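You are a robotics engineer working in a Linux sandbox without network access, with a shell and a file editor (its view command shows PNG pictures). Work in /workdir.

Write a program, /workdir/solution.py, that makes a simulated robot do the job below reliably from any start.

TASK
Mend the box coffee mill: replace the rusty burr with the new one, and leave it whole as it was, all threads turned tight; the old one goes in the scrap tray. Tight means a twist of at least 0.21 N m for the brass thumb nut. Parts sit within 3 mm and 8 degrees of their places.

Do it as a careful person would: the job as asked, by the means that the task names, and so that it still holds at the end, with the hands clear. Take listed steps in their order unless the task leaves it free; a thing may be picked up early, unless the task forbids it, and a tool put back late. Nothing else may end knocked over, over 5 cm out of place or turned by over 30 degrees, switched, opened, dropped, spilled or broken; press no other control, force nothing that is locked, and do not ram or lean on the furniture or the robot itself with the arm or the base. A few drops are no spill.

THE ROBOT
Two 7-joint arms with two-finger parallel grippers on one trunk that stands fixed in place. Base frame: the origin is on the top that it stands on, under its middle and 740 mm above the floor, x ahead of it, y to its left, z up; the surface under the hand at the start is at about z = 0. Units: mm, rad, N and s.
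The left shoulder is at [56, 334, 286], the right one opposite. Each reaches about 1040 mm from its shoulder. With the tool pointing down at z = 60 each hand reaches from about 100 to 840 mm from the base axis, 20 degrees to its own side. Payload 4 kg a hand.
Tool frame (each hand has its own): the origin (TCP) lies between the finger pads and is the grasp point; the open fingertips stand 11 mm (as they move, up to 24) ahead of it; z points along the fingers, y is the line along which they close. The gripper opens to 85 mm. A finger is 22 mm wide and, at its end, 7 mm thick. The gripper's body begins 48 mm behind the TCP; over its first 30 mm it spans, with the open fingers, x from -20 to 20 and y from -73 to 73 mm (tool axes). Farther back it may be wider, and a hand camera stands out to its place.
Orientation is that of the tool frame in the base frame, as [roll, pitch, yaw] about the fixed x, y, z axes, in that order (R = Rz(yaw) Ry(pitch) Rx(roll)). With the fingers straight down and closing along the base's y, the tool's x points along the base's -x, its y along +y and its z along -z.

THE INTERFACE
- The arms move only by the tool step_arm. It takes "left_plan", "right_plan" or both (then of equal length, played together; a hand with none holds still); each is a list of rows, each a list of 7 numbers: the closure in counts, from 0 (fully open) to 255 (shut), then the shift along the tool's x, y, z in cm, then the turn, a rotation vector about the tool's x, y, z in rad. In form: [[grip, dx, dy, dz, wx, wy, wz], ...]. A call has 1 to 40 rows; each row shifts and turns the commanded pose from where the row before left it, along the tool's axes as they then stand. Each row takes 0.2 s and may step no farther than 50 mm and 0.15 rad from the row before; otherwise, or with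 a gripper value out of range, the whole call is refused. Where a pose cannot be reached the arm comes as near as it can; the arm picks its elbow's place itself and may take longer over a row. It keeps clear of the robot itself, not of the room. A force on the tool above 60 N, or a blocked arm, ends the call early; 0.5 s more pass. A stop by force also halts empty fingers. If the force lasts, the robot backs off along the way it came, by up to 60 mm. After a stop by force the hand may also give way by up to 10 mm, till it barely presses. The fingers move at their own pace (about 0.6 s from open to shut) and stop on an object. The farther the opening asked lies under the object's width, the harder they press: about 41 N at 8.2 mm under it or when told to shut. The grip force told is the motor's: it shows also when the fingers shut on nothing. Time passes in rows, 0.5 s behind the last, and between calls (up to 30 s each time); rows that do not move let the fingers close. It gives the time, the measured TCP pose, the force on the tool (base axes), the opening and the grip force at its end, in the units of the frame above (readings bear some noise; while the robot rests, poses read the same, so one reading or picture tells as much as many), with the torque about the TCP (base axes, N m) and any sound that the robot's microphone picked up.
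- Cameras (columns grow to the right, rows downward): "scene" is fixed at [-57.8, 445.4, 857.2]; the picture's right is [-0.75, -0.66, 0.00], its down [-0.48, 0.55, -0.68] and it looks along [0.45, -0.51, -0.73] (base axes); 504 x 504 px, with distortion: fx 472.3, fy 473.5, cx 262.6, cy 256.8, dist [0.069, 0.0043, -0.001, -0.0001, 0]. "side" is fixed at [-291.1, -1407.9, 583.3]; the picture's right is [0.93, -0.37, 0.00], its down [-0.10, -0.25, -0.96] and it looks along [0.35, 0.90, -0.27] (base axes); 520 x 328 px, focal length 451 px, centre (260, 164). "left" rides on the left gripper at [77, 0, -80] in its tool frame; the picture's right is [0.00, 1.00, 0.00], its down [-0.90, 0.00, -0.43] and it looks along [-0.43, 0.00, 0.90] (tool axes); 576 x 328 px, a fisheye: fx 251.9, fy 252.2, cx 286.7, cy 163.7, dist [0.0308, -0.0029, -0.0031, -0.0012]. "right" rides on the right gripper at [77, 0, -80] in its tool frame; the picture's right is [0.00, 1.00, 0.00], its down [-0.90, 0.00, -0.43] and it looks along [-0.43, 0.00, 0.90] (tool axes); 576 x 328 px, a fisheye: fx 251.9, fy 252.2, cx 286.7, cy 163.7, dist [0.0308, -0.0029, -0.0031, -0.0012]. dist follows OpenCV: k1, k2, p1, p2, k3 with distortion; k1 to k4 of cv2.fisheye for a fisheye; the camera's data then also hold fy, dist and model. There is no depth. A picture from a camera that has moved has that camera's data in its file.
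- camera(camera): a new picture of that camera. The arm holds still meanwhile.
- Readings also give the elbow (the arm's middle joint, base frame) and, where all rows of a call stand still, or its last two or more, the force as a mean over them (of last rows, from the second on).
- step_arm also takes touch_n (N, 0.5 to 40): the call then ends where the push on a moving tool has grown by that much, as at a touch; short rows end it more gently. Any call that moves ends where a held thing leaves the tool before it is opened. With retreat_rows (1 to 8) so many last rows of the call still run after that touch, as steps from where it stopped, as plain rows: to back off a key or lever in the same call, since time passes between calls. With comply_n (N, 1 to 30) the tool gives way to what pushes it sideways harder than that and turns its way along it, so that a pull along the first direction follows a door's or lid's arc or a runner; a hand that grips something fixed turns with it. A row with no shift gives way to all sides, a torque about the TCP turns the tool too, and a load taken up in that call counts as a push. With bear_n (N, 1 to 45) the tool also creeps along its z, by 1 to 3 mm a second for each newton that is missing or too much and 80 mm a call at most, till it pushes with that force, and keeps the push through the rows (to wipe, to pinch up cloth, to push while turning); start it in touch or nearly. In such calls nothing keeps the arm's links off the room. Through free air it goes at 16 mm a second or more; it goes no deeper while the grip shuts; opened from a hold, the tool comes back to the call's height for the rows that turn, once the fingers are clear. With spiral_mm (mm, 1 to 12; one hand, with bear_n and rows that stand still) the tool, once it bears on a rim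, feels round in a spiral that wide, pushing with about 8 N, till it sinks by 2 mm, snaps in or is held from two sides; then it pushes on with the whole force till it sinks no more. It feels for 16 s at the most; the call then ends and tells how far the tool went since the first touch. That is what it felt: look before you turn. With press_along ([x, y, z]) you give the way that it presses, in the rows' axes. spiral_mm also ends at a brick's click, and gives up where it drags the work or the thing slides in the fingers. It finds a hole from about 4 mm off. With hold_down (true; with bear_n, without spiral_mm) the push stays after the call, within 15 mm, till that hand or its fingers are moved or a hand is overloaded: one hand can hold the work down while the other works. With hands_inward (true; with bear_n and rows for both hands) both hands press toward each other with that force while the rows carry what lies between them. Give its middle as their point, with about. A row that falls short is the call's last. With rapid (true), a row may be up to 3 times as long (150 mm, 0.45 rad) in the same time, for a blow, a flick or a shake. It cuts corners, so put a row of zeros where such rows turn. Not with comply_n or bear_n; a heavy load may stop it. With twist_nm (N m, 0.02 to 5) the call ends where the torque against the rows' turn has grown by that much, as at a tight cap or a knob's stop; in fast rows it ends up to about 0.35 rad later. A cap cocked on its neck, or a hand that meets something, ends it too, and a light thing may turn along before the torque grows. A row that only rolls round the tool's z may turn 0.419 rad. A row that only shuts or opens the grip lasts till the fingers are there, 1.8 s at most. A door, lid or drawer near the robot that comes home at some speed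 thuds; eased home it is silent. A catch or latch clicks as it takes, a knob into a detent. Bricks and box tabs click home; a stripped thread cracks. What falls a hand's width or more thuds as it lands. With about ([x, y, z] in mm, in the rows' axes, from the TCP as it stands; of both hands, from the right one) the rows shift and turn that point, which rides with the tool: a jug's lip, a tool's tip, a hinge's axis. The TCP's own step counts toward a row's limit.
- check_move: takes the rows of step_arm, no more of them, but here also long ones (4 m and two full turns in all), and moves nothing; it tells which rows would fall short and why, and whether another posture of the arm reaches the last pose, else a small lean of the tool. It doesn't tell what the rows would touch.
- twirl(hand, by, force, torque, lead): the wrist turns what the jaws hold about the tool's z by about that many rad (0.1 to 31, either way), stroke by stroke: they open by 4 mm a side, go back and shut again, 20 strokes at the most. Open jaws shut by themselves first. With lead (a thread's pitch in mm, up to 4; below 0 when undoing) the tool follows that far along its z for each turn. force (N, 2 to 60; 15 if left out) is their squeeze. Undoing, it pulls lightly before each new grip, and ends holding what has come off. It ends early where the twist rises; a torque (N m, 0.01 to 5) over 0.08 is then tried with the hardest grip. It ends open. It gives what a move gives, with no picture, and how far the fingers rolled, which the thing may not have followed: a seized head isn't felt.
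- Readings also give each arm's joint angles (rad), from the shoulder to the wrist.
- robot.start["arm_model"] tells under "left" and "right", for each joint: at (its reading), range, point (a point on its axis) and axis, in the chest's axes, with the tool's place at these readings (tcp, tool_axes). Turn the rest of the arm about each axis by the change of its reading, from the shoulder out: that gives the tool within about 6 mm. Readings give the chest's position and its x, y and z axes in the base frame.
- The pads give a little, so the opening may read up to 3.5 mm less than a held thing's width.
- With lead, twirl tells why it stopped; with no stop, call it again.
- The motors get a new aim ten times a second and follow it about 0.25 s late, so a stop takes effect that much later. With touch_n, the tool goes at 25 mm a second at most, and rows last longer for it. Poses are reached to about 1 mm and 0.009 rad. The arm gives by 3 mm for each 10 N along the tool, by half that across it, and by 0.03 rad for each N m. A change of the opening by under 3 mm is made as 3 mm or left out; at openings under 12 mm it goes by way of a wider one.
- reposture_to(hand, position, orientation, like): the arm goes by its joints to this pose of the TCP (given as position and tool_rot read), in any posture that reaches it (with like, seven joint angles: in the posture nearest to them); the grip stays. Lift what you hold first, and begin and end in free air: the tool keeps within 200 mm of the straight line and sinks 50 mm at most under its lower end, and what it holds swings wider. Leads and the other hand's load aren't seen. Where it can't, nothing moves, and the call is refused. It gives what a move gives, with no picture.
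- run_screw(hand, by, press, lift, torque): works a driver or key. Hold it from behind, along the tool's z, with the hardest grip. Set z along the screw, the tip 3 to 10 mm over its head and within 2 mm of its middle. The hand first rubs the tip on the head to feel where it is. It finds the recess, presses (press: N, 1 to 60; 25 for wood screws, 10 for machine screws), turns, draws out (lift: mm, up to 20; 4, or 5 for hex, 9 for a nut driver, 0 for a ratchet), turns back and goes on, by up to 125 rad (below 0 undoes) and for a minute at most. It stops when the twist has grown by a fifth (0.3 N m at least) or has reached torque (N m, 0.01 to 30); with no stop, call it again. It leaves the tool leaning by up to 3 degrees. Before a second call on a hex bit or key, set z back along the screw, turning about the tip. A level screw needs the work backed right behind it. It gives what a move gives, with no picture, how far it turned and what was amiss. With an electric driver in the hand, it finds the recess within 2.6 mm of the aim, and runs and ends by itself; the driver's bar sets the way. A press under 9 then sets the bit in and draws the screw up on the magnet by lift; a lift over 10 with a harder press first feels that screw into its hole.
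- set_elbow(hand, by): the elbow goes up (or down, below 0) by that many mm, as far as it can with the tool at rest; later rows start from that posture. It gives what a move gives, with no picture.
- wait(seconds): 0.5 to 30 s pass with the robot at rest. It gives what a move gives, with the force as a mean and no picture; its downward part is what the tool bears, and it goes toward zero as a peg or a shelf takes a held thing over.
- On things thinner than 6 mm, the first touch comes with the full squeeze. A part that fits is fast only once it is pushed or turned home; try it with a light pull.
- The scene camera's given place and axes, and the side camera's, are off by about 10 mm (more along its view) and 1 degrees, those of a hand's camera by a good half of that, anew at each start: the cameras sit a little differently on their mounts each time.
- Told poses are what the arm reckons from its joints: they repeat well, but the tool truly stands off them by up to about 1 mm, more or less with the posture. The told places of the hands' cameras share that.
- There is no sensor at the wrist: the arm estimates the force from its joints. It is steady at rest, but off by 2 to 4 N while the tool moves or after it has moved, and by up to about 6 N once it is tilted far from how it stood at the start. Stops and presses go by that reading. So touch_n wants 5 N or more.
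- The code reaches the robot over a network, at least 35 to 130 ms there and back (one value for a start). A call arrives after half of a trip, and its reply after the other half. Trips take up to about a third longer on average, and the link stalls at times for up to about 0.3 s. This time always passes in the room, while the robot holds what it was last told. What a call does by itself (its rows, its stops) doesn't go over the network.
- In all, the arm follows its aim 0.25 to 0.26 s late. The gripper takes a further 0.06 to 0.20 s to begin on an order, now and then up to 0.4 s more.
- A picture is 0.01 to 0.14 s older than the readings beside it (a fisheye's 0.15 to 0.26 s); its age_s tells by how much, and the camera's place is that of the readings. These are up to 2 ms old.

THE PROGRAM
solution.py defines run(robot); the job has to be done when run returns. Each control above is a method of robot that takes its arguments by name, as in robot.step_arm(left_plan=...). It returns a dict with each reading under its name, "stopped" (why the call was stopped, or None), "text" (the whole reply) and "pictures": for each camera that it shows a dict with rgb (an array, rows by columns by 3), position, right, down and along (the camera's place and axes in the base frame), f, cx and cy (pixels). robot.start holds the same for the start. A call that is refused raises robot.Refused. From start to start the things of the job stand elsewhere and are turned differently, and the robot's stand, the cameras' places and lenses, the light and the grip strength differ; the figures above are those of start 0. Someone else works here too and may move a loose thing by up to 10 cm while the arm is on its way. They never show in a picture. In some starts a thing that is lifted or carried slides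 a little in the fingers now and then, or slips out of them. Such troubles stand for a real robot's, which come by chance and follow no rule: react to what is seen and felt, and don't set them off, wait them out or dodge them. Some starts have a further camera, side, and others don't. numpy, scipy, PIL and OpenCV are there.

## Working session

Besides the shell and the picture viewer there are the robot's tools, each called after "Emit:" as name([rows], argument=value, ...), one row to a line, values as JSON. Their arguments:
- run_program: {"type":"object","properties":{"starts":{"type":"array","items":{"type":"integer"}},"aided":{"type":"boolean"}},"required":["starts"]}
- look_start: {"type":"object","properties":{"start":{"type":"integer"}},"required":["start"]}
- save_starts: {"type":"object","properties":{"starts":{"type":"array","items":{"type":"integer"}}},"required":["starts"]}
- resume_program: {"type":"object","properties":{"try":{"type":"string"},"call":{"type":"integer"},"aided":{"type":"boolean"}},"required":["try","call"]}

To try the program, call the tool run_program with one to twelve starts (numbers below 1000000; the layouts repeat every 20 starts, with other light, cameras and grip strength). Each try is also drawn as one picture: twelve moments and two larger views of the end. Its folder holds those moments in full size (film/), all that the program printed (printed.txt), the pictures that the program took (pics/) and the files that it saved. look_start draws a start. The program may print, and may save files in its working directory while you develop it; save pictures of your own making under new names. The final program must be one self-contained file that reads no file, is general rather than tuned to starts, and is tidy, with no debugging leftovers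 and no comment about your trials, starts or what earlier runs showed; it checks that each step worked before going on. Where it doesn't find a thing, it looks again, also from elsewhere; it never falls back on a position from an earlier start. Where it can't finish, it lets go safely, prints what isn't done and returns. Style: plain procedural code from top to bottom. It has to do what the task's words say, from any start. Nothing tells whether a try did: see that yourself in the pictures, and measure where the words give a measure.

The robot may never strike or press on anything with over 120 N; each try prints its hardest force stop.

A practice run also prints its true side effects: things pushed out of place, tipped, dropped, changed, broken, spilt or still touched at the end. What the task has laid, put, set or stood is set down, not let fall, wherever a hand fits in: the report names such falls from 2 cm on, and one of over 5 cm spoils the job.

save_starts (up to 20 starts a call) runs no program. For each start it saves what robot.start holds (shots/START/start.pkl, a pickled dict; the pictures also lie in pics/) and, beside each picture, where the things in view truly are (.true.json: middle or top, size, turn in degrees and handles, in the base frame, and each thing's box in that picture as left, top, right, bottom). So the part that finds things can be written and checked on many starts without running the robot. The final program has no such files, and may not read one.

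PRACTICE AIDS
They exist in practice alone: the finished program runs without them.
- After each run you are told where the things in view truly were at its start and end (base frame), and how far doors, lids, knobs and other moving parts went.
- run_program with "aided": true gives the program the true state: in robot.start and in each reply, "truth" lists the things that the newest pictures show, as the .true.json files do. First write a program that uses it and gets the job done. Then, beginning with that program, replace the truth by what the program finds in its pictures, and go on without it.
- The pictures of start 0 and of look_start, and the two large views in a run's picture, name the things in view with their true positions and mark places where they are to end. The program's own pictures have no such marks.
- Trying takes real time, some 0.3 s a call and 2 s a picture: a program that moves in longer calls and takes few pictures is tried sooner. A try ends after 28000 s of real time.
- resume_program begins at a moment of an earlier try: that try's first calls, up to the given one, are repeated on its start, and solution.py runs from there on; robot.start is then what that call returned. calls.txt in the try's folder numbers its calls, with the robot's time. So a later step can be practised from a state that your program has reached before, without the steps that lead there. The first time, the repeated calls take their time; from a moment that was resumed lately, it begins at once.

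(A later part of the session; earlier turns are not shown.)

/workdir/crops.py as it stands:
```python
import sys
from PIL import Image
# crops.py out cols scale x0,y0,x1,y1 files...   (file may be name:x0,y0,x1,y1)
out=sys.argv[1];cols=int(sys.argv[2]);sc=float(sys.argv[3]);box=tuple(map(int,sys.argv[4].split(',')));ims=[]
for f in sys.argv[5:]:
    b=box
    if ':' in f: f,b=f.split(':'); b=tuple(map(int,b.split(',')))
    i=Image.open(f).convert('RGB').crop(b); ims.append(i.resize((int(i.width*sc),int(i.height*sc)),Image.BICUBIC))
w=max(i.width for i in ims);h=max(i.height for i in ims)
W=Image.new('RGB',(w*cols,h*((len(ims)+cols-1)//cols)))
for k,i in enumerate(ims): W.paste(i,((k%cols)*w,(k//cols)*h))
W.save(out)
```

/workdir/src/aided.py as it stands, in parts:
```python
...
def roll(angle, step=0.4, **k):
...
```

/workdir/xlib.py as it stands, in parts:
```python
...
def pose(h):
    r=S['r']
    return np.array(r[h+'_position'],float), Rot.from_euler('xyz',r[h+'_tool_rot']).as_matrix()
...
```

View /tmp/a.png

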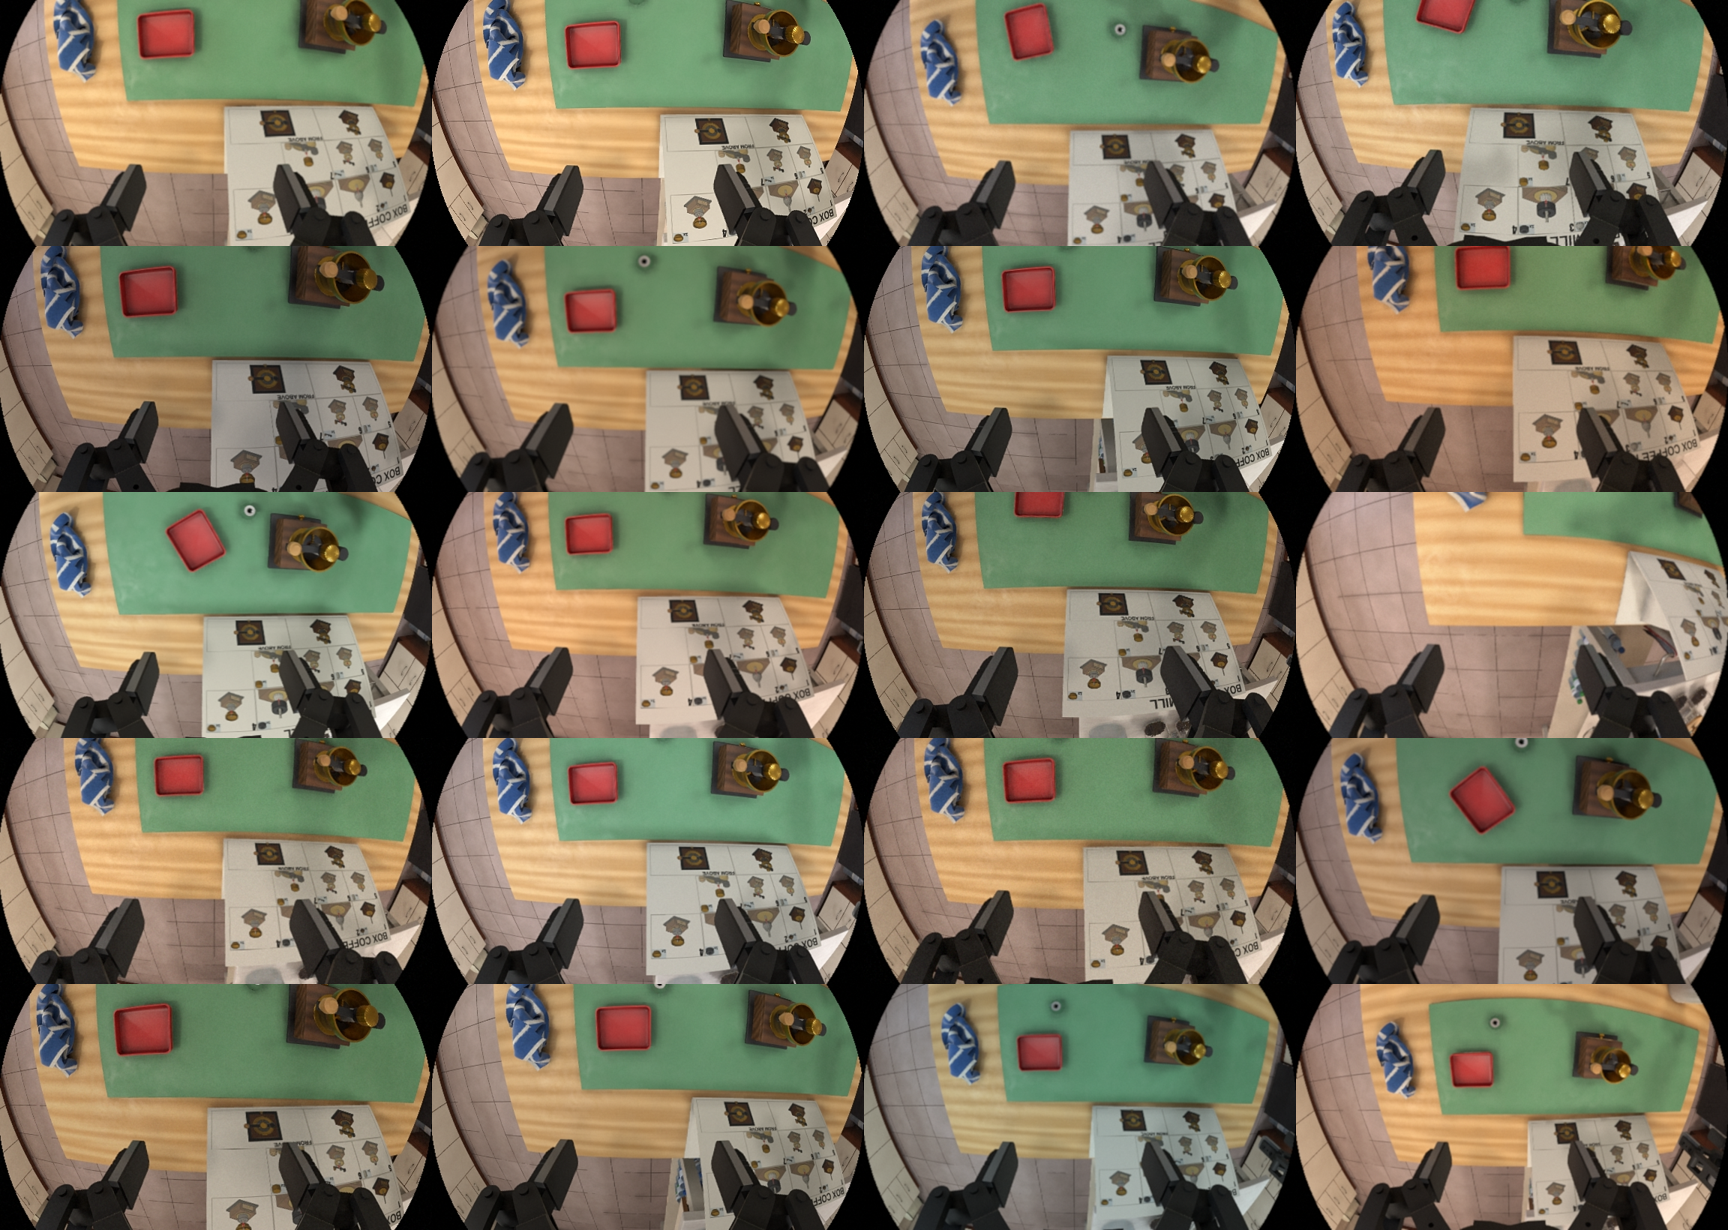

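View /tmp/b.png

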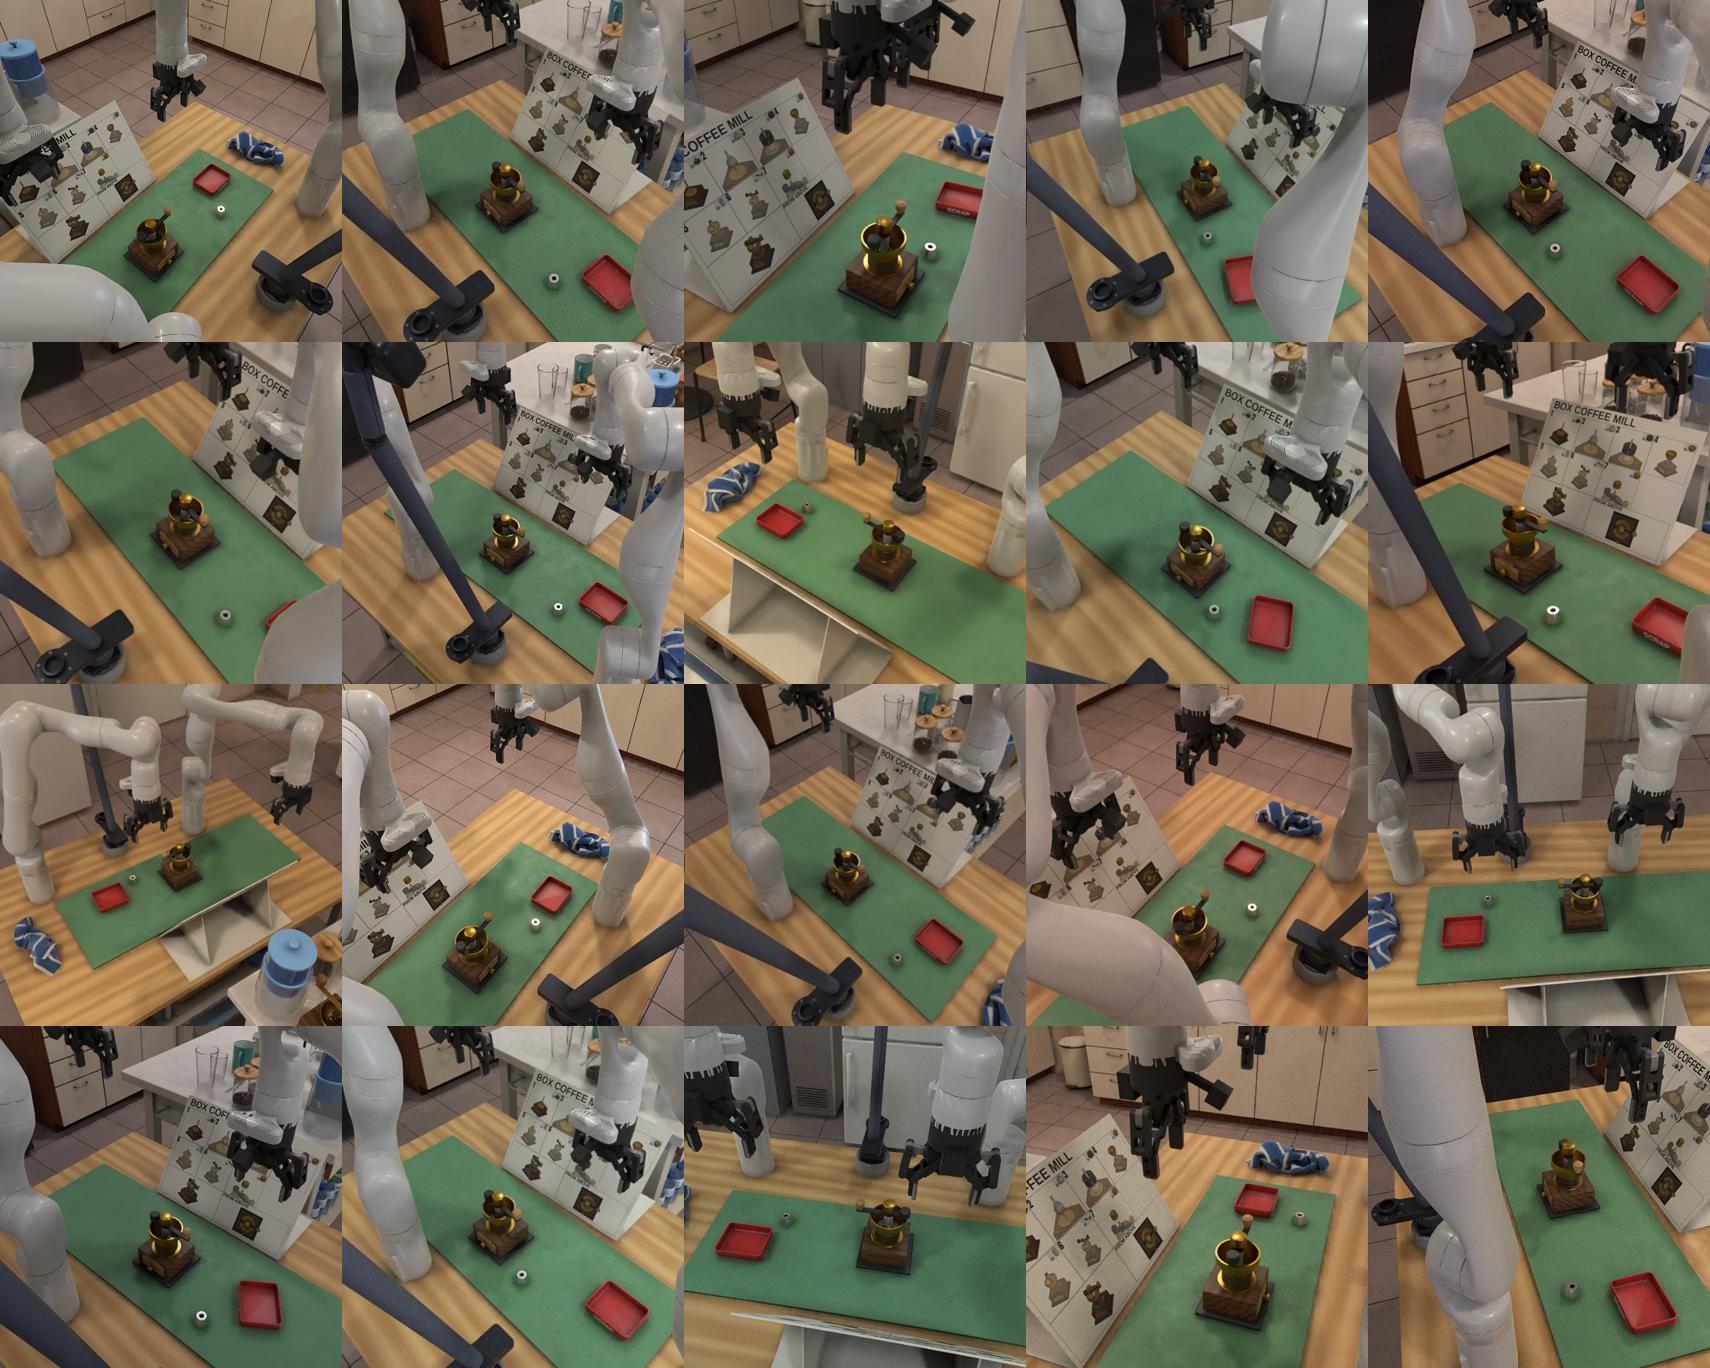

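```bash
cd /workdir && python -c "
import pickle,json,numpy as np
from scipy.spatial.transform import Rotation as Rot
np.set_printoptions(precision=2,suppress=True,linewidth=200)
for i in range(20):
    s=pickle.load(open(f'shots/{i}/start.pkl','rb'))
    p=np.array(s['right_position']);R=Rot.from_euler('xyz',s['right_tool_rot']).as_matrix()
    c=s['pictures']['right']
    T={t['name']:t for t in json.load(open(f'shots/{i}/pics/000_scene.true.json'))['things']}
    for cam in ('right','left'):
        T.update({t['name']:t for t in json.load(open(f'shots/{i}/pics/000_{cam}.true.json'))['things']})
    print(i,p,R.T@(np.array(c['position'])-p),R.T@c['along'],c['f'],c['cx'],c['cy'],c['rgb'].shape, s['chest position'],T['box mill body']['centre'][:2],T.get('new burr',{}).get('centre'),T.get('scrap tray',{}).get('centre'),T.get('scrap tray',{}).get('yaw'), s['left_position'])
"

```

```text
0 [ 446.7 -110.   317.3] [ 76.7    0.31 -80.  ] [-0.43  0.    0.9 ] 251.9 286.7 163.7 (328, 576, 3) [0.0, 0.1, 286.1] [315.0, 130.0] [254.0, -111.0, 20.0] [355.0, -200.0, 20.0] -90.0 [451.7, 302.3, 355.0]
1 [373.7 -45.3 325.4] [ 77.    -0.34 -80.2 ] [-0.43 -0.    0.9 ] 251.9 286.7 163.7 (328, 576, 3) [0.0, -0.1, 285.8] [265.0, 180.0] [208.0, -63.0, 20.0] [305.0, -150.0, 20.0] -90.0 [452.3, 429.6, 351.1]
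2 [369.7 -69.9 351.5] [ 76.2    0.61 -80.2 ] [-0.43 -0.    0.9 ] 251.9 286.7 163.7 (328, 576, 3) [-0.1, -0.1, 285.6] [315.0, 130.0] [269.0, 14.0, 20.0] [273.0, -176.0, 20.0] -171.0 [328.4, 183.4, 396.4]
3 [374.7  39.4 329.9] [ 76.7   -0.43 -80.2 ] [-0.43  0.    0.9 ] 251.9 286.7 163.7 (328, 576, 3) [0.1, 0.0, 285.8] [265.0, 180.0] [204.0, 53.0, 20.0] [227.0, -93.0, 20.0] 70.0 [411.1, 488.5, 331.0]
4 [375.1  30.  285.2] [ 77.5   -0.16 -80.6 ] [-0.43  0.    0.9 ] 251.9 286.7 163.7 (328, 576, 3) [0.0, 0.0, 285.7] [265.0, 230.0] [210.0, 97.0, 20.0] [305.0, -100.0, 20.0] -90.0 [452.7, 479.1, 314.9]
5 [367.7 -79.5 347.5] [ 77.24  -0.06 -79.95] [-0.43  0.    0.9 ] 251.9 286.7 163.7 (328, 576, 3) [0.1, -0.1, 285.8] [315.0, 130.0] [255.0, -85.0, 20.0] [355.0, -200.0, 20.0] -90.0 [417.3, 193.0, 374.0]
6 [372.9 -48.5 340.8] [ 76.5    0.58 -80.5 ] [-0.43 -0.    0.9 ] 251.9 286.7 163.7 (328, 576, 3) [-0.0, 0.1, 285.8] [265.0, 180.0] [206.0, -70.0, 20.0] [305.0, -150.0, 20.0] -90.0 [350.5, 297.6, 410.8]
7 [ 418.1 -191.7  346.8] [ 77.    0.5 -80.1] [-0.43 -0.    0.9 ] 251.9 286.7 163.7 (328, 576, 3) [-0.0, -0.1, 286.0] [265.0, 80.0] [213.0, -226.0, 20.0] [305.0, -250.0, 20.0] -90.0 [361.4, 104.4, 399.5]
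8 [372.7 -50.6 342.1] [ 76.6  -0.4 -80.4] [-0.43 -0.    0.9 ] 251.9 286.7 163.7 (328, 576, 3) [0.1, -0.0, 285.7] [315.0, 130.0] [253.0, 19.0, 20.0] [317.0, -91.0, 20.0] 28.0 [512.6, 385.0, 329.8]
9 [375.8 -21.3 382.5] [ 76.7    0.06 -80.2 ] [-0.43  0.    0.9 ] 251.9 286.7 163.7 (328, 576, 3) [0.2, -0.1, 285.7] [265.0, 180.0] [191.0, 29.0, 20.0] [305.0, -150.0, 20.0] -90.0 [429.1, 413.2, 322.2]
10 [373.9 -42.4 394.8] [ 77.04   0.58 -80.25] [-0.43  0.    0.9 ] 251.9 286.7 163.7 (328, 576, 3) [-0.1, 0.1, 285.9] [265.0, 130.0] [195.0, -30.0, 20.0] [227.0, -138.0, 20.0] -95.0 [475.8, 408.2, 318.7]
11 [ 507.1 -432.6  324.7] [ 77.02   0.42 -79.88] [-0.43  0.    0.9 ] 251.9 286.7 163.7 (328, 576, 3) [-0.0, 0.0, 285.9] [265.0, 30.0] [202.0, -157.0, 20.0] None None [366.6, 84.8, 357.3]
12 [376.2 -15.5 395.7] [ 77.5   -0.08 -79.9 ] [-0.43 -0.    0.9 ] 251.9 286.7 163.7 (328, 576, 3) [0.0, -0.0, 285.8] [265.0, 230.0] [183.0, -49.0, 20.0] [305.0, -100.0, 20.0] -90.0 [417.8, 504.7, 390.5]
13 [367.6 -77.8 368.7] [ 77.16   0.36 -80.25] [-0.43 -0.    0.9 ] 251.9 286.7 163.7 (328, 576, 3) [0.0, -0.0, 285.9] [265.0, 130.0] [195.0, -47.0, 20.0] [305.0, -200.0, 20.0] -90.0 [401.0, 225.3, 360.7]
14 [373.4 -44.2 341.3] [ 76.24   0.04 -80.45] [-0.43 -0.    0.9 ] 251.9 286.7 163.7 (328, 576, 3) [0.0, -0.1, 285.7] [265.0, 180.0] [202.0, -86.0, 20.0] [305.0, -150.0, 20.0] -90.0 [370.5, 272.2, 393.2]
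15 [374.4  39.9 318.9] [ 76.8  -0.3 -79.8] [-0.43  0.    0.9 ] 251.9 286.7 163.7 (328, 576, 3) [0.0, -0.0, 285.7] [315.0, 230.0] [237.0, 59.0, 20.0] [350.0, -16.0, 20.0] -145.0 [380.0, 499.0, 413.8]
16 [374.6  33.  284.7] [ 77.2  -0.3 -80.1] [-0.43 -0.    0.9 ] 251.9 286.7 163.7 (328, 576, 3) [-0.1, -0.1, 285.8] [265.0, 230.0] [215.0, 103.0, 20.0] [305.0, -100.0, 20.0] -90.0 [411.4, 470.9, 342.0]
17 [ 413.8 -201.   340.1] [ 77.2   0.4 -80.3] [-0.43 -0.    0.9 ] 251.9 286.7 163.7 (328, 576, 3) [0.0, -0.0, 285.9] [315.0, 80.0] [265.0, -178.0, 20.0] [355.0, -250.0, 20.0] -90.0 [426.4, 171.7, 304.9]
18 [ 360.8 -107.1  402.4] [ 76.6   0.6 -80.4] [-0.43 -0.    0.9 ] 251.9 286.7 163.7 (328, 576, 3) [0.2, 0.1, 285.8] [315.0, 130.0] [243.0, -157.0, 20.0] [355.0, -200.0, 20.0] -90.0 [408.1, 212.2, 348.0]
19 [ 318.  -201.9  402.4] [ 75.54  -0.15 -78.45] [-0.43  0.    0.9 ] 251.9 286.7 163.7 (328, 576, 3) [-0.1, -0.1, 285.6] [315.0, 30.0] [237.0, -236.0, 20.0] [355.0, -300.0, 20.0] -90.0 [363.3, 98.0, 340.4]
```

```bash
cd /workdir && cut -c1-260 runs/015_start1/printed.txt | grep -v "in hand" | tail -42; echo; grep -n -i "LOST\|lies\|NOTE\|MOVED" runs/015_start7/printed.txt | cut -c1-260
```

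```text
[240 102] undo 5 ([1.7, 1.4, -7.4], np.float64(0.09999999999999432)) [-2.1, 1.6, -7.5] [-0.2 -0.6  1.1] [0.67, 0.956, -1.178, 1.281, 0.867, 1.433, 1.963] 28.1
[275 117] undo 6 ([-0.9, 1.1, -6.6], np.float64(0.0)) [-0.9, 1.3, 0.1] [ 0.2 -0.4  4.3] [0.667, 0.955, -1.183, 1.274, 0.864, 1.44, 1.965] 27.7
[278 118] pull [-0.9, 0.9, 0.0] 6.5
[299 127] set down nut 0.29999999999999716
[314 136] grasp crank 22.0 29.3 [-0.8, 1.3, -1.7]
[326 142] set down crank 0.0
[340 150] grasp sleeve 20.2 29.5 [0.0, 1.3, 0.1]
[352 157] set down sleeve 0.10000000000000142
[366 167] grasp hopper 79.9 28.0 [0.7, 1.6, 0.5]
[381 174] set down hopper 0.20000000000000284
[397 183] grasp ring 56.2 32.1 [-0.5, 1.4, -0.3]
[414 191] set down ring -0.6999999999999993
[430 200] grasp old burr 36.7 29.8 [0.5, 0.3, 0.2]
[449 208] set down old burr -0.3999999999999986
[463 217] grasp new burr 36.7 30.5 [0.9, 0.0, 0.5]
[476 224] insert new burr 80.6 [0.2, 1.0, -1.0]
[487 228] insert new burr -0.20000000000000284 [-0.8, 1.1, 1.1]
[493 231] seated new burr [265.0, 181.0, 78.0] -8.0 0
[503 238] grasp ring 56.2 29.6 [1.2, 1.7, -1.4]
[520 247] insert ring -0.5 [0.1, -0.7, 3.7]
[527 250] seated ring [264.0, 182.0, 79.0] -89.0 0
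[538 257] grasp hopper 79.9 30.1 [-1.2, 0.8, 1.1]
[555 266] insert hopper 0.09999999999999432 [-1.2, 0.6, 0.4]
[560 268] seated hopper [265.0, 180.0, 110.0] -90.0 0
[568 274] grasp sleeve 20.2 30.5 [-2.2, 1.7, 0.1]
[587 282] insert sleeve -0.4000000000000057 [-1.0, -0.3, 1.4]
[592 284] seated sleeve [265.0, 180.0, 118.0] -90.0 0
[603 290] grasp crank 22.0 29.1 [-0.4, 1.0, 0.0]
[619 297] insert crank -0.19999999999998863 [-1.9, -0.4, 5.6]
[626 300] seated crank [265.0, 166.0, 149.0] -90.0 0
[635 306] grasp nut 27.7 29.8 [-0.1, 0.9, 0.4]
[652 314] nut touch 155.2
[654 315] pre 155.2 [-3.0, -3.5, 4.5]
[673 320] do 0 153.9 [-1.4, -4.1, 2.4] [-0.05, -0.14, 0.2] False
[710 334] do 1 152.7 [0.5, -1.6, 0.0] [-0.03, 0.08, 0.0] False
[745 348] do 2 151.5 [-0.4, 0.9, -2.2] [-0.23, -0.03, 0.0] False
[783 363] do 3 150.4 [-1.0, -0.8, 1.1] [-0.2, -0.03, -0.01] False
[815 376] do 4 149.8 [-0.2, -1.8, -1.1] [0.06, 0.1, -0.02] False
[848 390] do 5 148.8 [0.9, -2.3, 0.4] [-0.14, -0.15, 0.05] False
[933 417] twist [0.0, 0.0, -0.03, -0.02, -0.02, 0.04, -0.11, -0.02, 0.07, 0.0, 0.05, 0.05, 0.07, -0.02, 0.1, 0.07, 0.14, 0.32, 0.36, 0.57]
[935 417] [([265.0, 180.0, 156.0], -54.0), ([261.0, 167.0, 148.0], -107.0), ([265.0, 180.0, 84.0], -107.0)]
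[943 420] end

31:[502 232] MOVED ring [385. 151.   8.] [392. 107.   8.]
45:[622 294] NOTE ['stopped in row 4 (right hand): the held thing left the tool; the commanded pose is now the measured one'] [393.0, 8.6, 119.1] 12.9
46:[622 294] LOST crank [393.    8.6 119.1]
47:[632 300] lies {'name': 'crank handle', 'centre': [395.0, 0.0, 23.0], 'size': [119.0, 24.0, 30.0], 'yaw': -86.0, 'tilt': 0, 'foot_top_z': [8.0, 38.0]}
49:[642 307] NOTE ['stopped in row 6 (right hand): the held thing left the tool; the commanded pose is now the measured one'] [393.6, 14.3, 155.9] 12.3
50:[642 307] LOST crank [393.6  14.3 155.9]
51:[652 313] lies {'name': 'crank handle', 'centre': [414.0, 11.0, 19.0], 'size': [119.0, 24.0, 30.0], 'yaw': -102.0, 'tilt': 90, 'foot_top_z': [6.0, 32.0]}
```

```bash
cd /workdir && python - <<'E'
import pickle
from PIL import Image
L=pickle.load(open('runs/015_start1/log.pkl','rb'))
for i,l in enumerate(L): Image.fromarray(l['pic']['rgb']).save(f'/tmp/p{i}.png')
E
python crops.py /tmp/a.png 4 2.4 200,120,380,328 /tmp/p4.png /tmp/p7.png /tmp/p10.png /tmp/p13.png /tmp/p8.png:200,90,380,298 /tmp/p19.png /tmp/p21.png /tmp/p22.png /tmp/p12.png:200,50,380,258 /tmp/p15.png /tmp/p17.png:200,120,380,328 /tmp/p21.png:380,0,560,208; ls runs/00[245789]_start0/pics | head -80 | tr '\n' ' '
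```

```text
runs/002_start0/pics: 000_left.json 000_left.png 000_right.json 000_right.png 000_scene.json 000_scene.png 000_side.json 000_side.png 008_right.json 008_right.png 011_right.json 011_right.png 017_right.json 017_right.png 020_right.json 020_right.png 023_right.json 023_right.png 029_right.json 029_right.png 033_right.json 033_right.png 036_right.json 036_right.png 042_right.json 042_right.png 046_right.json 046_right.png  runs/004_start0/pics: 000_left.json 000_left.png 000_right.json 000_right.png 000_scene.json 000_scene.png 000_side.json 000_side.png 006_right.json 006_right.png 007_scene.json 007_scene.png 008_side.json 008_side.png 018_left.json 018_left.png 020_left.json 020_left.png 022_left.json 022_left.png 025_scene.json 025_scene.png  runs/005_start0/pics: 000_left.json 000_left.png 000_right.json 000_right.png 000_scene.json 000_scene.png 000_side.json 000_side.png 006_right.json 006_right.png 008_right.json 008_right.png 011_right.json 011_right.png 014_right.json 014_right.png 017_right.json 017_right.png 020_right.json 020_right.png 023_right.json 023_right.png 026_right.json 026_right.png  
```

View /tmp/a.png

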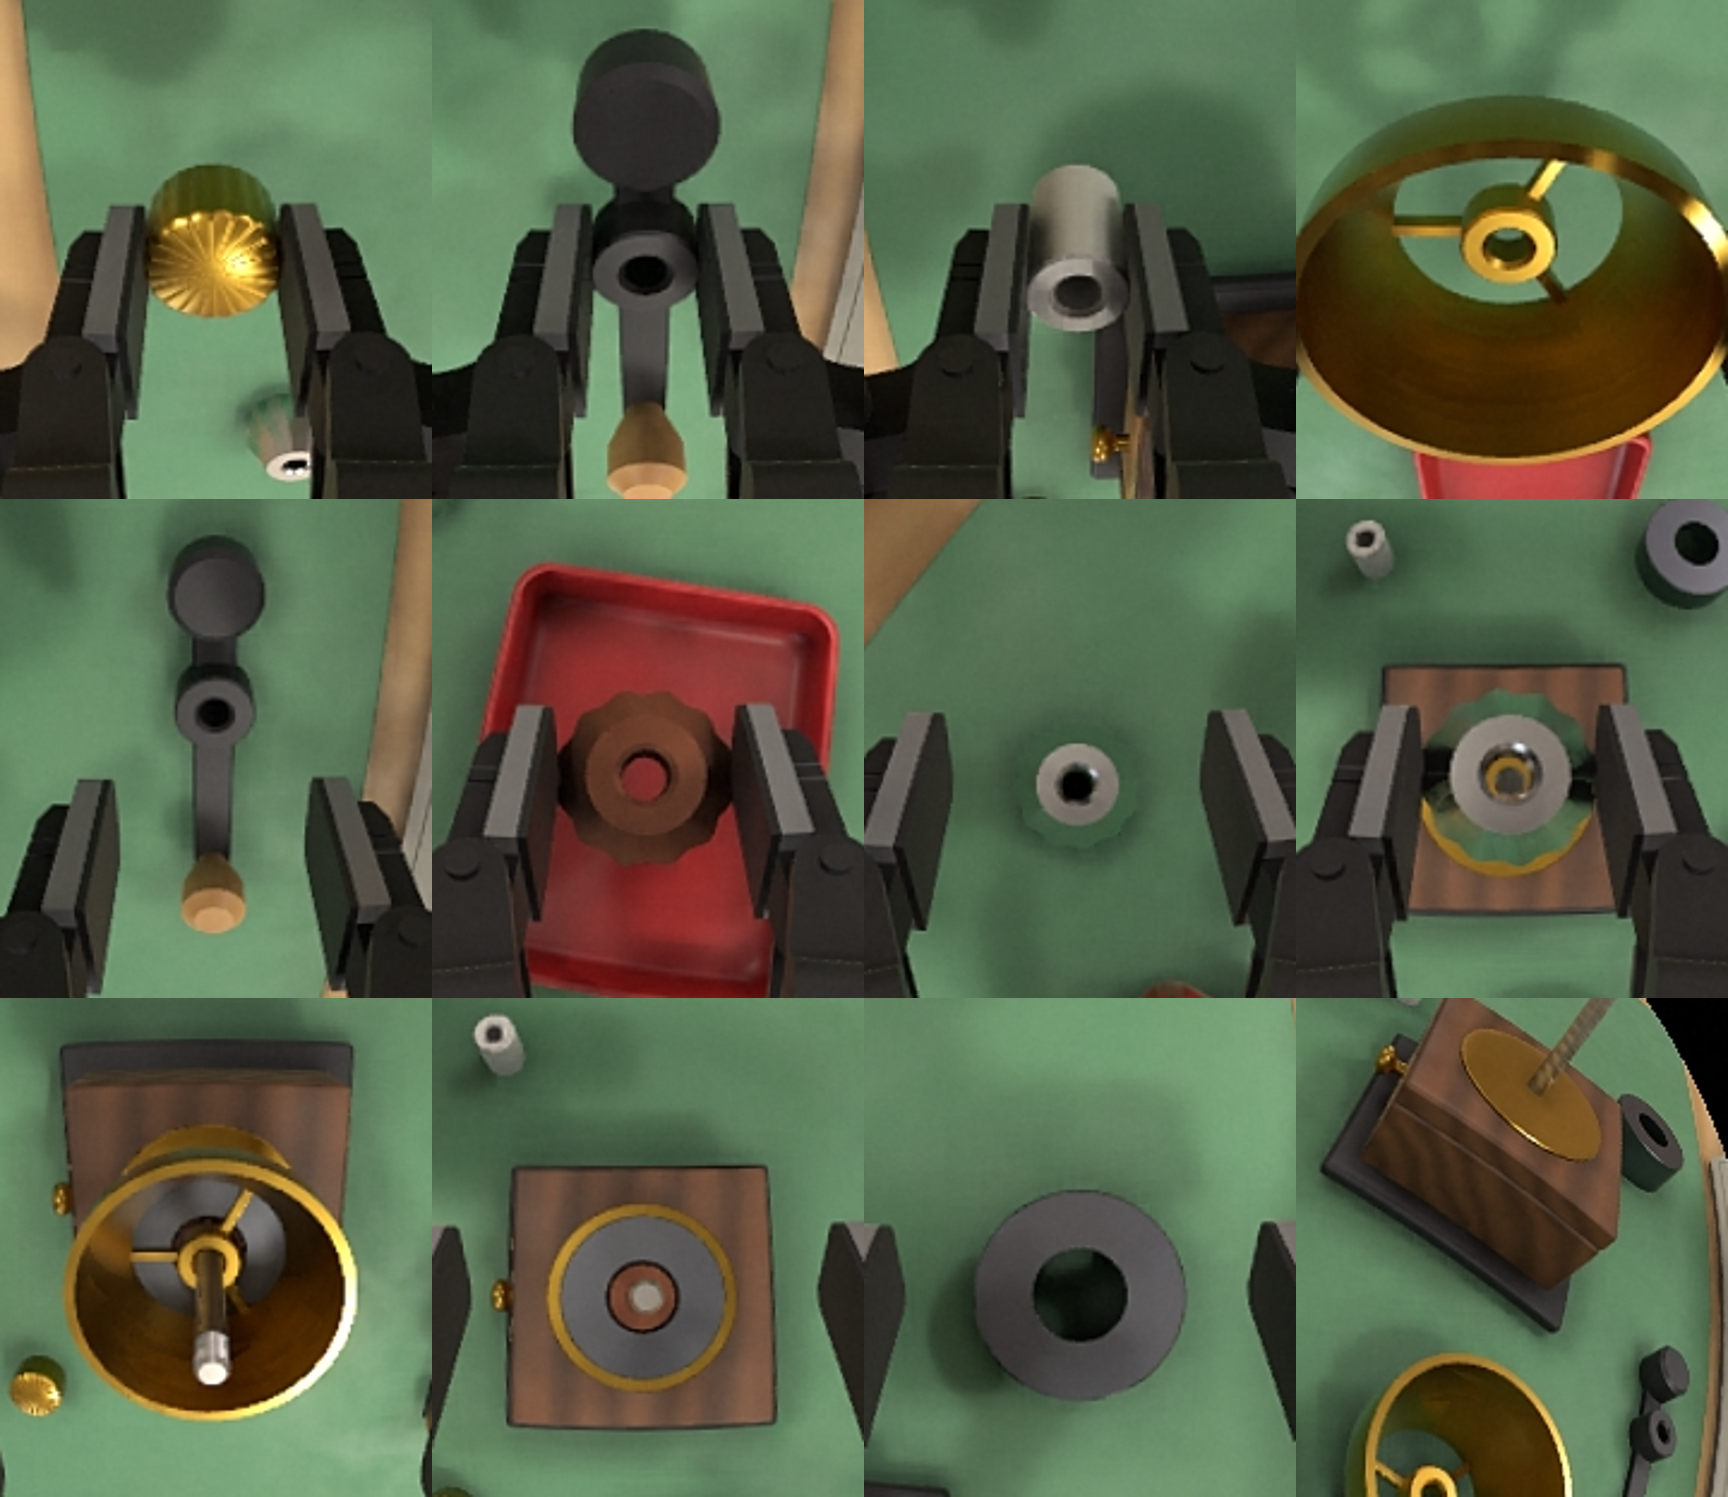

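```bash
mkdir -p /workdir/src && cd /workdir/src && cat > p1_shapes.py <<'E'
"""Replace the rusty burr of the box coffee mill, with the right arm and its hand camera.

Lengths are in mm, angles in degrees unless they say otherwise. A pose is (position, rotation matrix).
Every thing is a small solid model whose edges are matched to the edges in the pictures.
"""
import cv2
import numpy as np
from scipy.optimize import least_squares
from scipy.spatial.transform import Rotation

UP = np.array([0.0, 0.0, 1.0])
BOARD_TOP = 8.0
SHAFT_TOP = 160.0

S = {}


# ---------------------------------------------------------------- shapes

def turn(axis, degrees):
    return Rotation.from_euler(axis, degrees, degrees=True).as_matrix()


def yaw_of(rotation):
    return np.degrees(np.arctan2(rotation[1, 0], rotation[0, 0]))


def wrap(angle, period=360.0):
    return (angle + period / 2) % period - period / 2


def lathe(profile, x=0.0):
    """A solid of revolution about an upright axis at x, from its closed (radius, height) outline."""
    profile = np.array(profile, float)
    mirrored = profile * np.where(profile[:, :1] == 0, [0, 1], 1) - np.where(profile[:, :1] == 0, [30, 0], 0)
    mask = np.zeros((int(profile[:, 1].max() + 60) * 4, int(profile[:, 0].max() + 60) * 4), np.uint8)
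    cv2.fillPoly(mask, [np.round((mirrored + 30) * 4).astype(np.int32)], 1)
    depth = cv2.distanceTransform(1 - mask, cv2.DIST_L2, 5) - cv2.distanceTransform(mask, cv2.DIST_L2, 5)
    return {'profile': profile, 'centre': np.array([x, 0, 0]), 'axes': np.eye(3), 'depth': depth / 4}


def block(xs, ys, zs, yaw=0.0):
    low, high = np.array([xs, ys, zs], float).T
    return {'half': abs(high - low) / 2, 'centre': turn('z', yaw) @ (low + high) / 2, 'axes': turn('z', yaw)}


BURR = [lathe([(4.5, 0), (17.7, 0), (17.7, 2), (11, 24), (5.5, 24), (4.5, 23)])]
SHAPES = {
    'mill': [block((-62, 62), (-62, 62), (0, 8)), block((-52, 52), (-52, 52), (8, 56)),
             lathe([(0, 56), (36, 56), (36, 58), (0, 58)]), lathe([(0, 58), (4, 58), (4, 152), (0, 152)])],
    'tray': [block((-55, 55), (-45, 45), (0, 24))],
    'old burr': BURR,
    'new burr': BURR,
    'ring': [lathe([(21, 0), (28, 0), (28, 26), (12.5, 26)])],
    'hopper': [lathe([(22, 0), (28, 0), (34, 12), (40, 34), (40, 36), (37, 36)]),
               lathe([(4.5, 0), (9, 0), (9, 10), (4.5, 10)])]
              + [block((9, 24), (-1.5, 1.5), (0, 4), yaw) for yaw in (-90, 30, 150)],
    'sleeve': [lathe([(4.5, 0), (10, 0), (10, 32), (4.5, 32)])],
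    'crank': [lathe([(4.5, 0), (11, 0), (11, 14), (4.5, 14)]), block((-30, 70), (-6, 6), (0, 6)),
              lathe([(0, 0), (12, 0), (12, 18), (0, 18)], -33.5),
              lathe([(0, 6), (5, 6), (9.5, 22), (9.5, 26), (6, 30), (0, 30)], 64)],
    'nut': [lathe([(4.5, 0), (13.7, 0), (13.7, 18), (0, 18), (0, 14), (4.5, 14)])],
}


def distance(name, pose, points):
    """How far the points lie outside the thing at this pose; below 0 inside."""
    points = (points - pose[0]) @ pose[1]
    nearest = np.inf
    for solid in SHAPES[name]:
        local = (points - solid['centre']) @ solid['axes']
        if 'half' in solid:
            over = abs(local) - solid['half']
            gap = np.linalg.norm(np.maximum(over, 0), axis=-1) + np.minimum(over.max(axis=-1), 0)
        else:
            cell = (np.stack([local[..., 2], np.hypot(local[..., 0], local[..., 1])], axis=-1) + 30) * 4
            inside = np.clip(cell.round().astype(int), 0, np.array(solid['depth'].shape) - 1)
            gap = solid['depth'][inside[..., 0], inside[..., 1]] + np.linalg.norm(cell - inside, axis=-1) // 1 / 4
        nearest = np.minimum(nearest, gap)
    return nearest


def line(start, end, spacing):
    length = np.linalg.norm(end - start)
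    count = max(1, int(length / spacing))
    points = start + np.outer((np.arange(count) + 0.5) / count, end - start)
    return np.hstack([points, np.tile((end - start) / length, (count, 1))])


def solid_edges(solid, eye, spacing):
    """Rows of point and direction along a solid's edges and its outline from the eye, in its own frame."""
    if 'half' in solid:
        return [line(solid['half'] * np.roll([-1, a, b], axis), solid['half'] * np.roll([1, a, b], axis), spacing)
                for axis in range(3) for a in (-1, 1) for b in (-1, 1)]
    edges, profile = [], solid['profile']
    for before, (r, z), after in zip(np.roll(profile, 1, axis=0), profile, np.roll(profile, -1, axis=0)):
        if r == 0:
            continue
        back, on = [r, z] - before, after - [r, z]
        if back @ on < 0.8 * np.linalg.norm(back) * np.linalg.norm(on):
            a = np.linspace(0, 2 * np.pi, max(12, int(2 * np.pi * r / spacing)), endpoint=False)
            edges.append(np.stack([r * np.cos(a), r * np.sin(a), z + 0 * a, -np.sin(a), np.cos(a), 0 * a], axis=1))
        if abs(on[1]) > 3:
            cosine = (r + on[0] / on[1] * (eye[2] - z)) / (np.hypot(eye[0], eye[1]) + 1e-6)
            for side in (-1, 1) if abs(cosine) < 1 else ():
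                a = np.arctan2(eye[1], eye[0]) + side * np.arccos(cosine)
                out = np.array([np.cos(a), np.sin(a), 0])
                edges.append(line(r * out + z * UP, after[0] * out + after[1] * UP, spacing))
    return edges


def visible_edges(name, pose, eye, others=(), spacing=2.0):
    """Points and directions, in the thing's frame, of its edges that neither it nor the others hide."""
    local_eye, rows = (eye - pose[0]) @ pose[1], []
    for solid in SHAPES[name]:
        edges = np.vstack(solid_edges(solid, (local_eye - solid['centre']) @ solid['axes'], spacing))
        rows.append(np.hstack([edges[:, :3] @ solid['axes'].T + solid['centre'], edges[:, 3:] @ solid['axes'].T]))
    rows = np.vstack(rows)
    points = rows[:, :3] @ pose[1].T + pose[0]
    rays = (eye - points) / np.linalg.norm(eye - points, axis=1, keepdims=True)
    free = np.ones(len(rows), bool)
    for other, place in [(name, pose), *others]:
        steps = np.r_[np.arange(0.0, 6, 0.5), np.arange(6, 50, 1.5), np.arange(50, 150, 4)]
        free[free] = distance(other, place, points[free, None] + steps[:, None] * rays[free, None]).min(axis=1) > -0.45
    return rows[free, :3], rows[free, 3:]
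E
cat > p2_pictures.py <<'E'


# ---------------------------------------------------------------- pictures

def hand_blocks(width):
    """The fingers and their links at this opening, in the tool frame."""
    tip = 25 - max(width - 40, 0) ** 2 / 170
    return [block(*sizes) for side in (-1, 1) for sizes in (
        ((-12, 12), (side * (width / 2 - 1), side * (width / 2 + 9)), (tip - 40, tip + 1)),
        ((-10, 10), (side * (width / 2), side * (width / 2 + 16)), (tip - 40, tip - 8)),
        ((-20, 20), (side * (width / 2 - 2), side * (width / 2 + 36)), (tip - 80, tip - 38)))]


def mounted(view, mount):
    """The camera's true place and axes: the told ones, corrected by a shift and a turn (rad) of its mount."""
    return view['position'] + view['axes'] @ mount[:3], view['axes'] @ Rotation.from_rotvec(mount[3:]).as_matrix()


def eye_of(view):
    return mounted(view, S['mount'])[0]


def project(view, points, mount=None):
    eye, axes = mounted(view, S['mount'] if mount is None else mount)
    local = (points - eye) @ axes
    aside = np.hypot(local[..., 0], local[..., 1]) + 1e-9
    angle = np.minimum(np.arctan2(aside, local[..., 2]), 1.4)
    radius = angle * np.polyval([*view['dist'][::-1], 1], angle * angle)
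    return local[..., :2] * (radius / aside)[..., None] * view['focal'] + view['centre']


def unproject(view, pixels, z):
    """The points at height z that these pixels show."""
    eye, axes = mounted(view, S['mount'])
    flat = (pixels - view['centre']) / view['focal']
    radius = angle = np.linalg.norm(flat, axis=-1, keepdims=True) + 1e-9
    for _ in range(4):
        angle = radius / np.polyval([*view['dist'][::-1], 1], angle * angle)
    rays = np.concatenate([flat / radius * np.sin(angle), np.cos(angle)], axis=-1) @ axes.T
    return eye + rays * (z - eye[2]) / np.minimum(rays[..., 2:], -0.05)


def sample(image, pixels):
    flat = pixels.reshape(-1, 2).astype(np.float32)
    padded = np.vstack([flat, np.zeros((-len(flat) % 1000, 2), np.float32)]).reshape(-1, 1000, 2)
    values = cv2.remap(image, padded, None, cv2.INTER_LINEAR, borderValue=0)
    return values.reshape(-1, *image.shape[2:])[:len(flat)].reshape(pixels.shape[:-1] + image.shape[2:])


def paint(view, mask, solid, pose):
    """Fill in the pixels that the hull of a solid covers."""
    points = np.vstack(solid_edges(solid, UP, 4.0))[:, :3] @ solid['axes'].T + solid['centre']
    hull = cv2.convexHull(project(view, points @ pose[1].T + pose[0]).round().astype(np.int32))
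    cv2.fillConvexPoly(mask, hull, 1)


def edge_field(colours, blur):
    """Per pixel the colour gradient's doubled angle, as two numbers, and its square."""
    smooth = cv2.GaussianBlur(colours, (0, 0), blur)
    gx, gy = (cv2.Scharr(smooth, -1, *order, scale=blur / 32) for order in ((1, 0), (0, 1)))
    return np.dstack([(gx * gx - gy * gy).sum(axis=2), (2 * gx * gy).sum(axis=2), (gx * gx + gy * gy).sum(axis=2)])


def make_view(picture, tool, width):
    view = {'position': np.array(picture['position']), 'dist': list(picture['dist']), 'tool': tool,
            'axes': Rotation.from_matrix(np.array([picture[k] for k in ('right', 'down', 'along')]).T).as_matrix(),
            'focal': np.array([picture['f'], picture['fy']]), 'centre': np.array([picture['cx'], picture['cy']])}
    rgb = picture['rgb'].astype(np.float32)
    view['pixels'] = np.dstack(np.meshgrid(np.arange(rgb.shape[1]), np.arange(rgb.shape[0]))).astype(float)
    hidden = (np.linalg.norm((view['pixels'] - view['centre']) / view['focal'], axis=2) > 1.1).astype(np.uint8)
    for solid in hand_blocks(width):
        paint(view, hidden, solid, tool)
    view['clear'] = cv2.erode(1 - hidden, np.ones((3, 3), np.uint8), borderValue=0).astype(np.float32)
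    smooth = cv2.GaussianBlur(rgb, (0, 0), 1.0) + 6
    greenish = (smooth[..., 1] > 1.15 * smooth[..., 0]) & (smooth[..., 1] > 1.05 * smooth[..., 2])
    board = np.median(smooth[greenish], axis=0) if greenish.any() else np.array([90.0, 140, 100], np.float32)
    tint = np.log(smooth / board)
    view['redness'], view['blueness'] = tint[..., 0] - tint[..., 1], tint[..., 2] - tint[..., 1]
    view['light'] = tint[..., 1]
    view['green'] = (np.hypot(view['redness'], view['blueness']) < 0.22) & (view['light'] > -1.0)
    colours = np.log(rgb + 0.15 * board[1])
    colours -= 0.5 * colours.mean(axis=2, keepdims=True)
    view['fine'], view['coarse'] = edge_field(colours, 0.9), edge_field(colours, 2.0)
    return view


# ---------------------------------------------------------------- matching models to pictures

FAINT = 0.022 ** 2


def normals(view, points, directions):
    along = project(view, points + 0.2 * directions) - project(view, points - 0.2 * directions)
    return along[:, ::-1] * [1, -1] / (np.linalg.norm(along, axis=1, keepdims=True) + 1e-9)


def across(field, normal):
    """How much more the colours change along the normal than across it."""
    nx, ny = normal[..., 0], normal[..., 1]
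    return field[..., 0] * (nx * nx - ny * ny) + field[..., 1] * 2 * nx * ny


def match(view, points, directions, shifts=np.zeros((1, 3)), scale='fine'):
    """For each shift of the edge points, the share of them that lie on a like edge of the picture."""
    pixels = project(view, points + shifts[:, None])
    field, clear = sample(view[scale], pixels), sample(view['clear'], pixels)
    agreement = across(field, normals(view, points, directions)) / (field[..., 2] + FAINT)
    return (agreement * clear).sum(axis=1) / np.maximum(clear.sum(axis=1), 0.5 * len(points) + 1)


def snap(view, points, directions, reach):
    """For each edge point the nearby picture edge: its pixel, its normal and a weight."""
    pixels, normal = project(view, points), normals(view, points, directions)
    steps = np.arange(-reach - 0.5, reach + 0.6, 0.5)
    probes = pixels[:, None] + steps[:, None] * normal[:, None]
    strength = np.sqrt(np.maximum(across(sample(view['fine'], probes), normal[:, None]), 0))
    left, middle, right = strength[:, :-2], strength[:, 1:-1], strength[:, 2:]
    quality = (middle > left) * (middle >= right) * middle ** 2 / (middle ** 2 + 2 * FAINT)
    best = np.arange(len(points)), (quality / (1 + (steps[1:-1] / reach) ** 2)).argmax(axis=1)
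    offset = steps[1:-1][best[1]] + 0.25 * (right - left)[best] / np.maximum((2 * middle - left - right)[best], 1e-6)
    weight = quality[best] * (sample(view['clear'], probes).min(axis=1) > 0.5)
    return pixels + np.clip(offset, -reach, reach)[:, None] * normal, normal, weight


def shifted(pose, change):
    """The pose moved by three lengths and turned about its own origin by three angles, along the base's axes."""
    return pose[0] + change[:3], Rotation.from_rotvec(np.radians(change[3:])).as_matrix() @ pose[1]


def refine(views, poses, freedom, others=(), mount_play=0.0, reaches=(3.0, 2.0, 1.5)):
    """Fit named poses to the views. Each row of freedom is a change of pose that is about likely.

    With mount_play, the camera's mount is fitted along with them.
    """
    freedom, mount_freedom = np.array(freedom, float), mount_play * np.array([5, 5, 5, 0.01, 0.01, 0.01])
    start, told, amounts = dict(poses), S['mount'], np.zeros(len(poses) * len(freedom) + (6 if mount_play else 0))

    def unpack(values):
        changes = values[:len(start) * len(freedom)].reshape(len(start), -1) @ freedom
        mount = told + values[-6:] * mount_freedom if mount_play else told
        return {name: shifted(pose, change) for (name, pose), change in zip(start.items(), changes)}, mount

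    def misses(values):
        now, mount = unpack(values)
        gaps = [weight * ((project(view, points @ now[name][1].T + now[name][0], mount) - pixels) * normal).sum(axis=1)
                for view, name, points, pixels, normal, weight in pairs]
        return np.concatenate([gap / np.sqrt(1 + (2 * gap / reach) ** 2) for gap in gaps] + [values])

    edges = [(view, name, *visible_edges(name, pose, eye_of(view), [*others, *(
        item for item in start.items() if item[0] != name)])) for view in views for name, pose in start.items()]
    for reach in reaches:
        pairs = [(view, name, points, *snap(view, points @ poses[name][1].T + poses[name][0],
                                            directions @ poses[name][1].T, reach))
                 for view, name, points, directions in edges if len(points)]
        amounts = least_squares(misses, amounts, max_nfev=12).x
        poses, S['mount'] = unpack(amounts)
    return poses


def likeness(view, name, pose, others=()):
    points, directions = visible_edges(name, pose, eye_of(view), others)
    if len(points) < 8:
        return 0.0
    return match(view, points @ pose[1].T + pose[0], directions @ pose[1].T)[0]
E
cd /workdir && cat > vlib.py <<'E'
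import pickle,sys,glob,time
exec(open('/workdir/src/p1_shapes.py').read()+open('/workdir/src/p2_pictures.py').read())
np.set_printoptions(precision=2,suppress=True,linewidth=200)
from PIL import Image, ImageDraw
TRUE={'mill':'box mill body','tray':'scrap tray','old burr':'rusty burr','new burr':'new burr','ring':'grinding ring','hopper':'brass hopper','sleeve':'spacer sleeve','crank':'crank handle','nut':'brass thumb nut'}
def true_poses(T):
    out={}
    for n,t in TRUE.items():
        if t not in T or T[t]['tilt']>10: continue
        t=T[t]; c=np.array(t['centre'],float); c[2]-=t['size'][2]/2; R=turn('z',t['yaw'])
        if n=='crank': c-=14*R[:,0]
        out[n]=(c,R)
    return out
def view_of(l): return make_view(l['pic'],l['pose'],l['width'])
def overlay(l,view,poses,scale=3,box=None,mask=False,text=None):
    rgb=l['pic']['rgb'].copy()
    if mask: rgb[view['clear']<0.5]//=2; rgb[view['clear']<0.5,2]+=60
    im=Image.fromarray(rgb); im=im.resize((im.width*scale,im.height*scale),Image.BICUBIC); d=ImageDraw.Draw(im)
    for n,p in poses.items():
        pts,_=visible_edges(n,p,eye_of(view),[i for i in poses.items() if i[0]!=n])
        for u,v in (project(view,pts@p[1].T+p[0])+0.5)*scale-0.5: d.rectangle([u-0.5,v-0.5,u+0.6,v+0.6],fill=(255,0,255))
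    if box: im=im.crop([b*scale for b in box])
    if text: ImageDraw.Draw(im).text((2,2),text,fill=(255,255,0))
    return im
def sheet(ims,cols,out='/tmp/a.png'):
    w=max(i.width for i in ims);h=max(i.height for i in ims)
    W=Image.new('RGB',(w*cols,h*((len(ims)+cols-1)//cols)))
    for k,i in enumerate(ims): W.paste(i,((k%cols)*w,(k//cols)*h))
    W.save(out)
E
cat > t1.py <<'E'
exec(open('vlib.py').read())
L=pickle.load(open('runs/015_start1/log.pkl','rb'))
S['mount']=np.zeros(6)
V=[view_of(l) for l in L[:4]]
P=true_poses(L[0]['truth']); P.pop('old burr',0)
t=time.time()
Q=refine(V,P,[[1e-3,0,0,0,0,0]],mount_play=1,reaches=(8,6,4,3,2,1.5))
print(S['mount'][:3],np.degrees(S['mount'][3:]),time.time()-t)
pickle.dump(S['mount'],open('/tmp/m1.pkl','wb'))
sheet([overlay(L[i],view_of(L[i]),true_poses(L[i]['truth']),4,b,True) for i,b in ((1,(180,50,400,260)),(2,(180,118,400,328)),(21,(356,0,576,210)),(8,(180,90,400,300)))],2)
E
python t1.py
```

```text
[-2.49 -2.48  4.21] [0.13 0.61 0.85] 4.958524942398071
```

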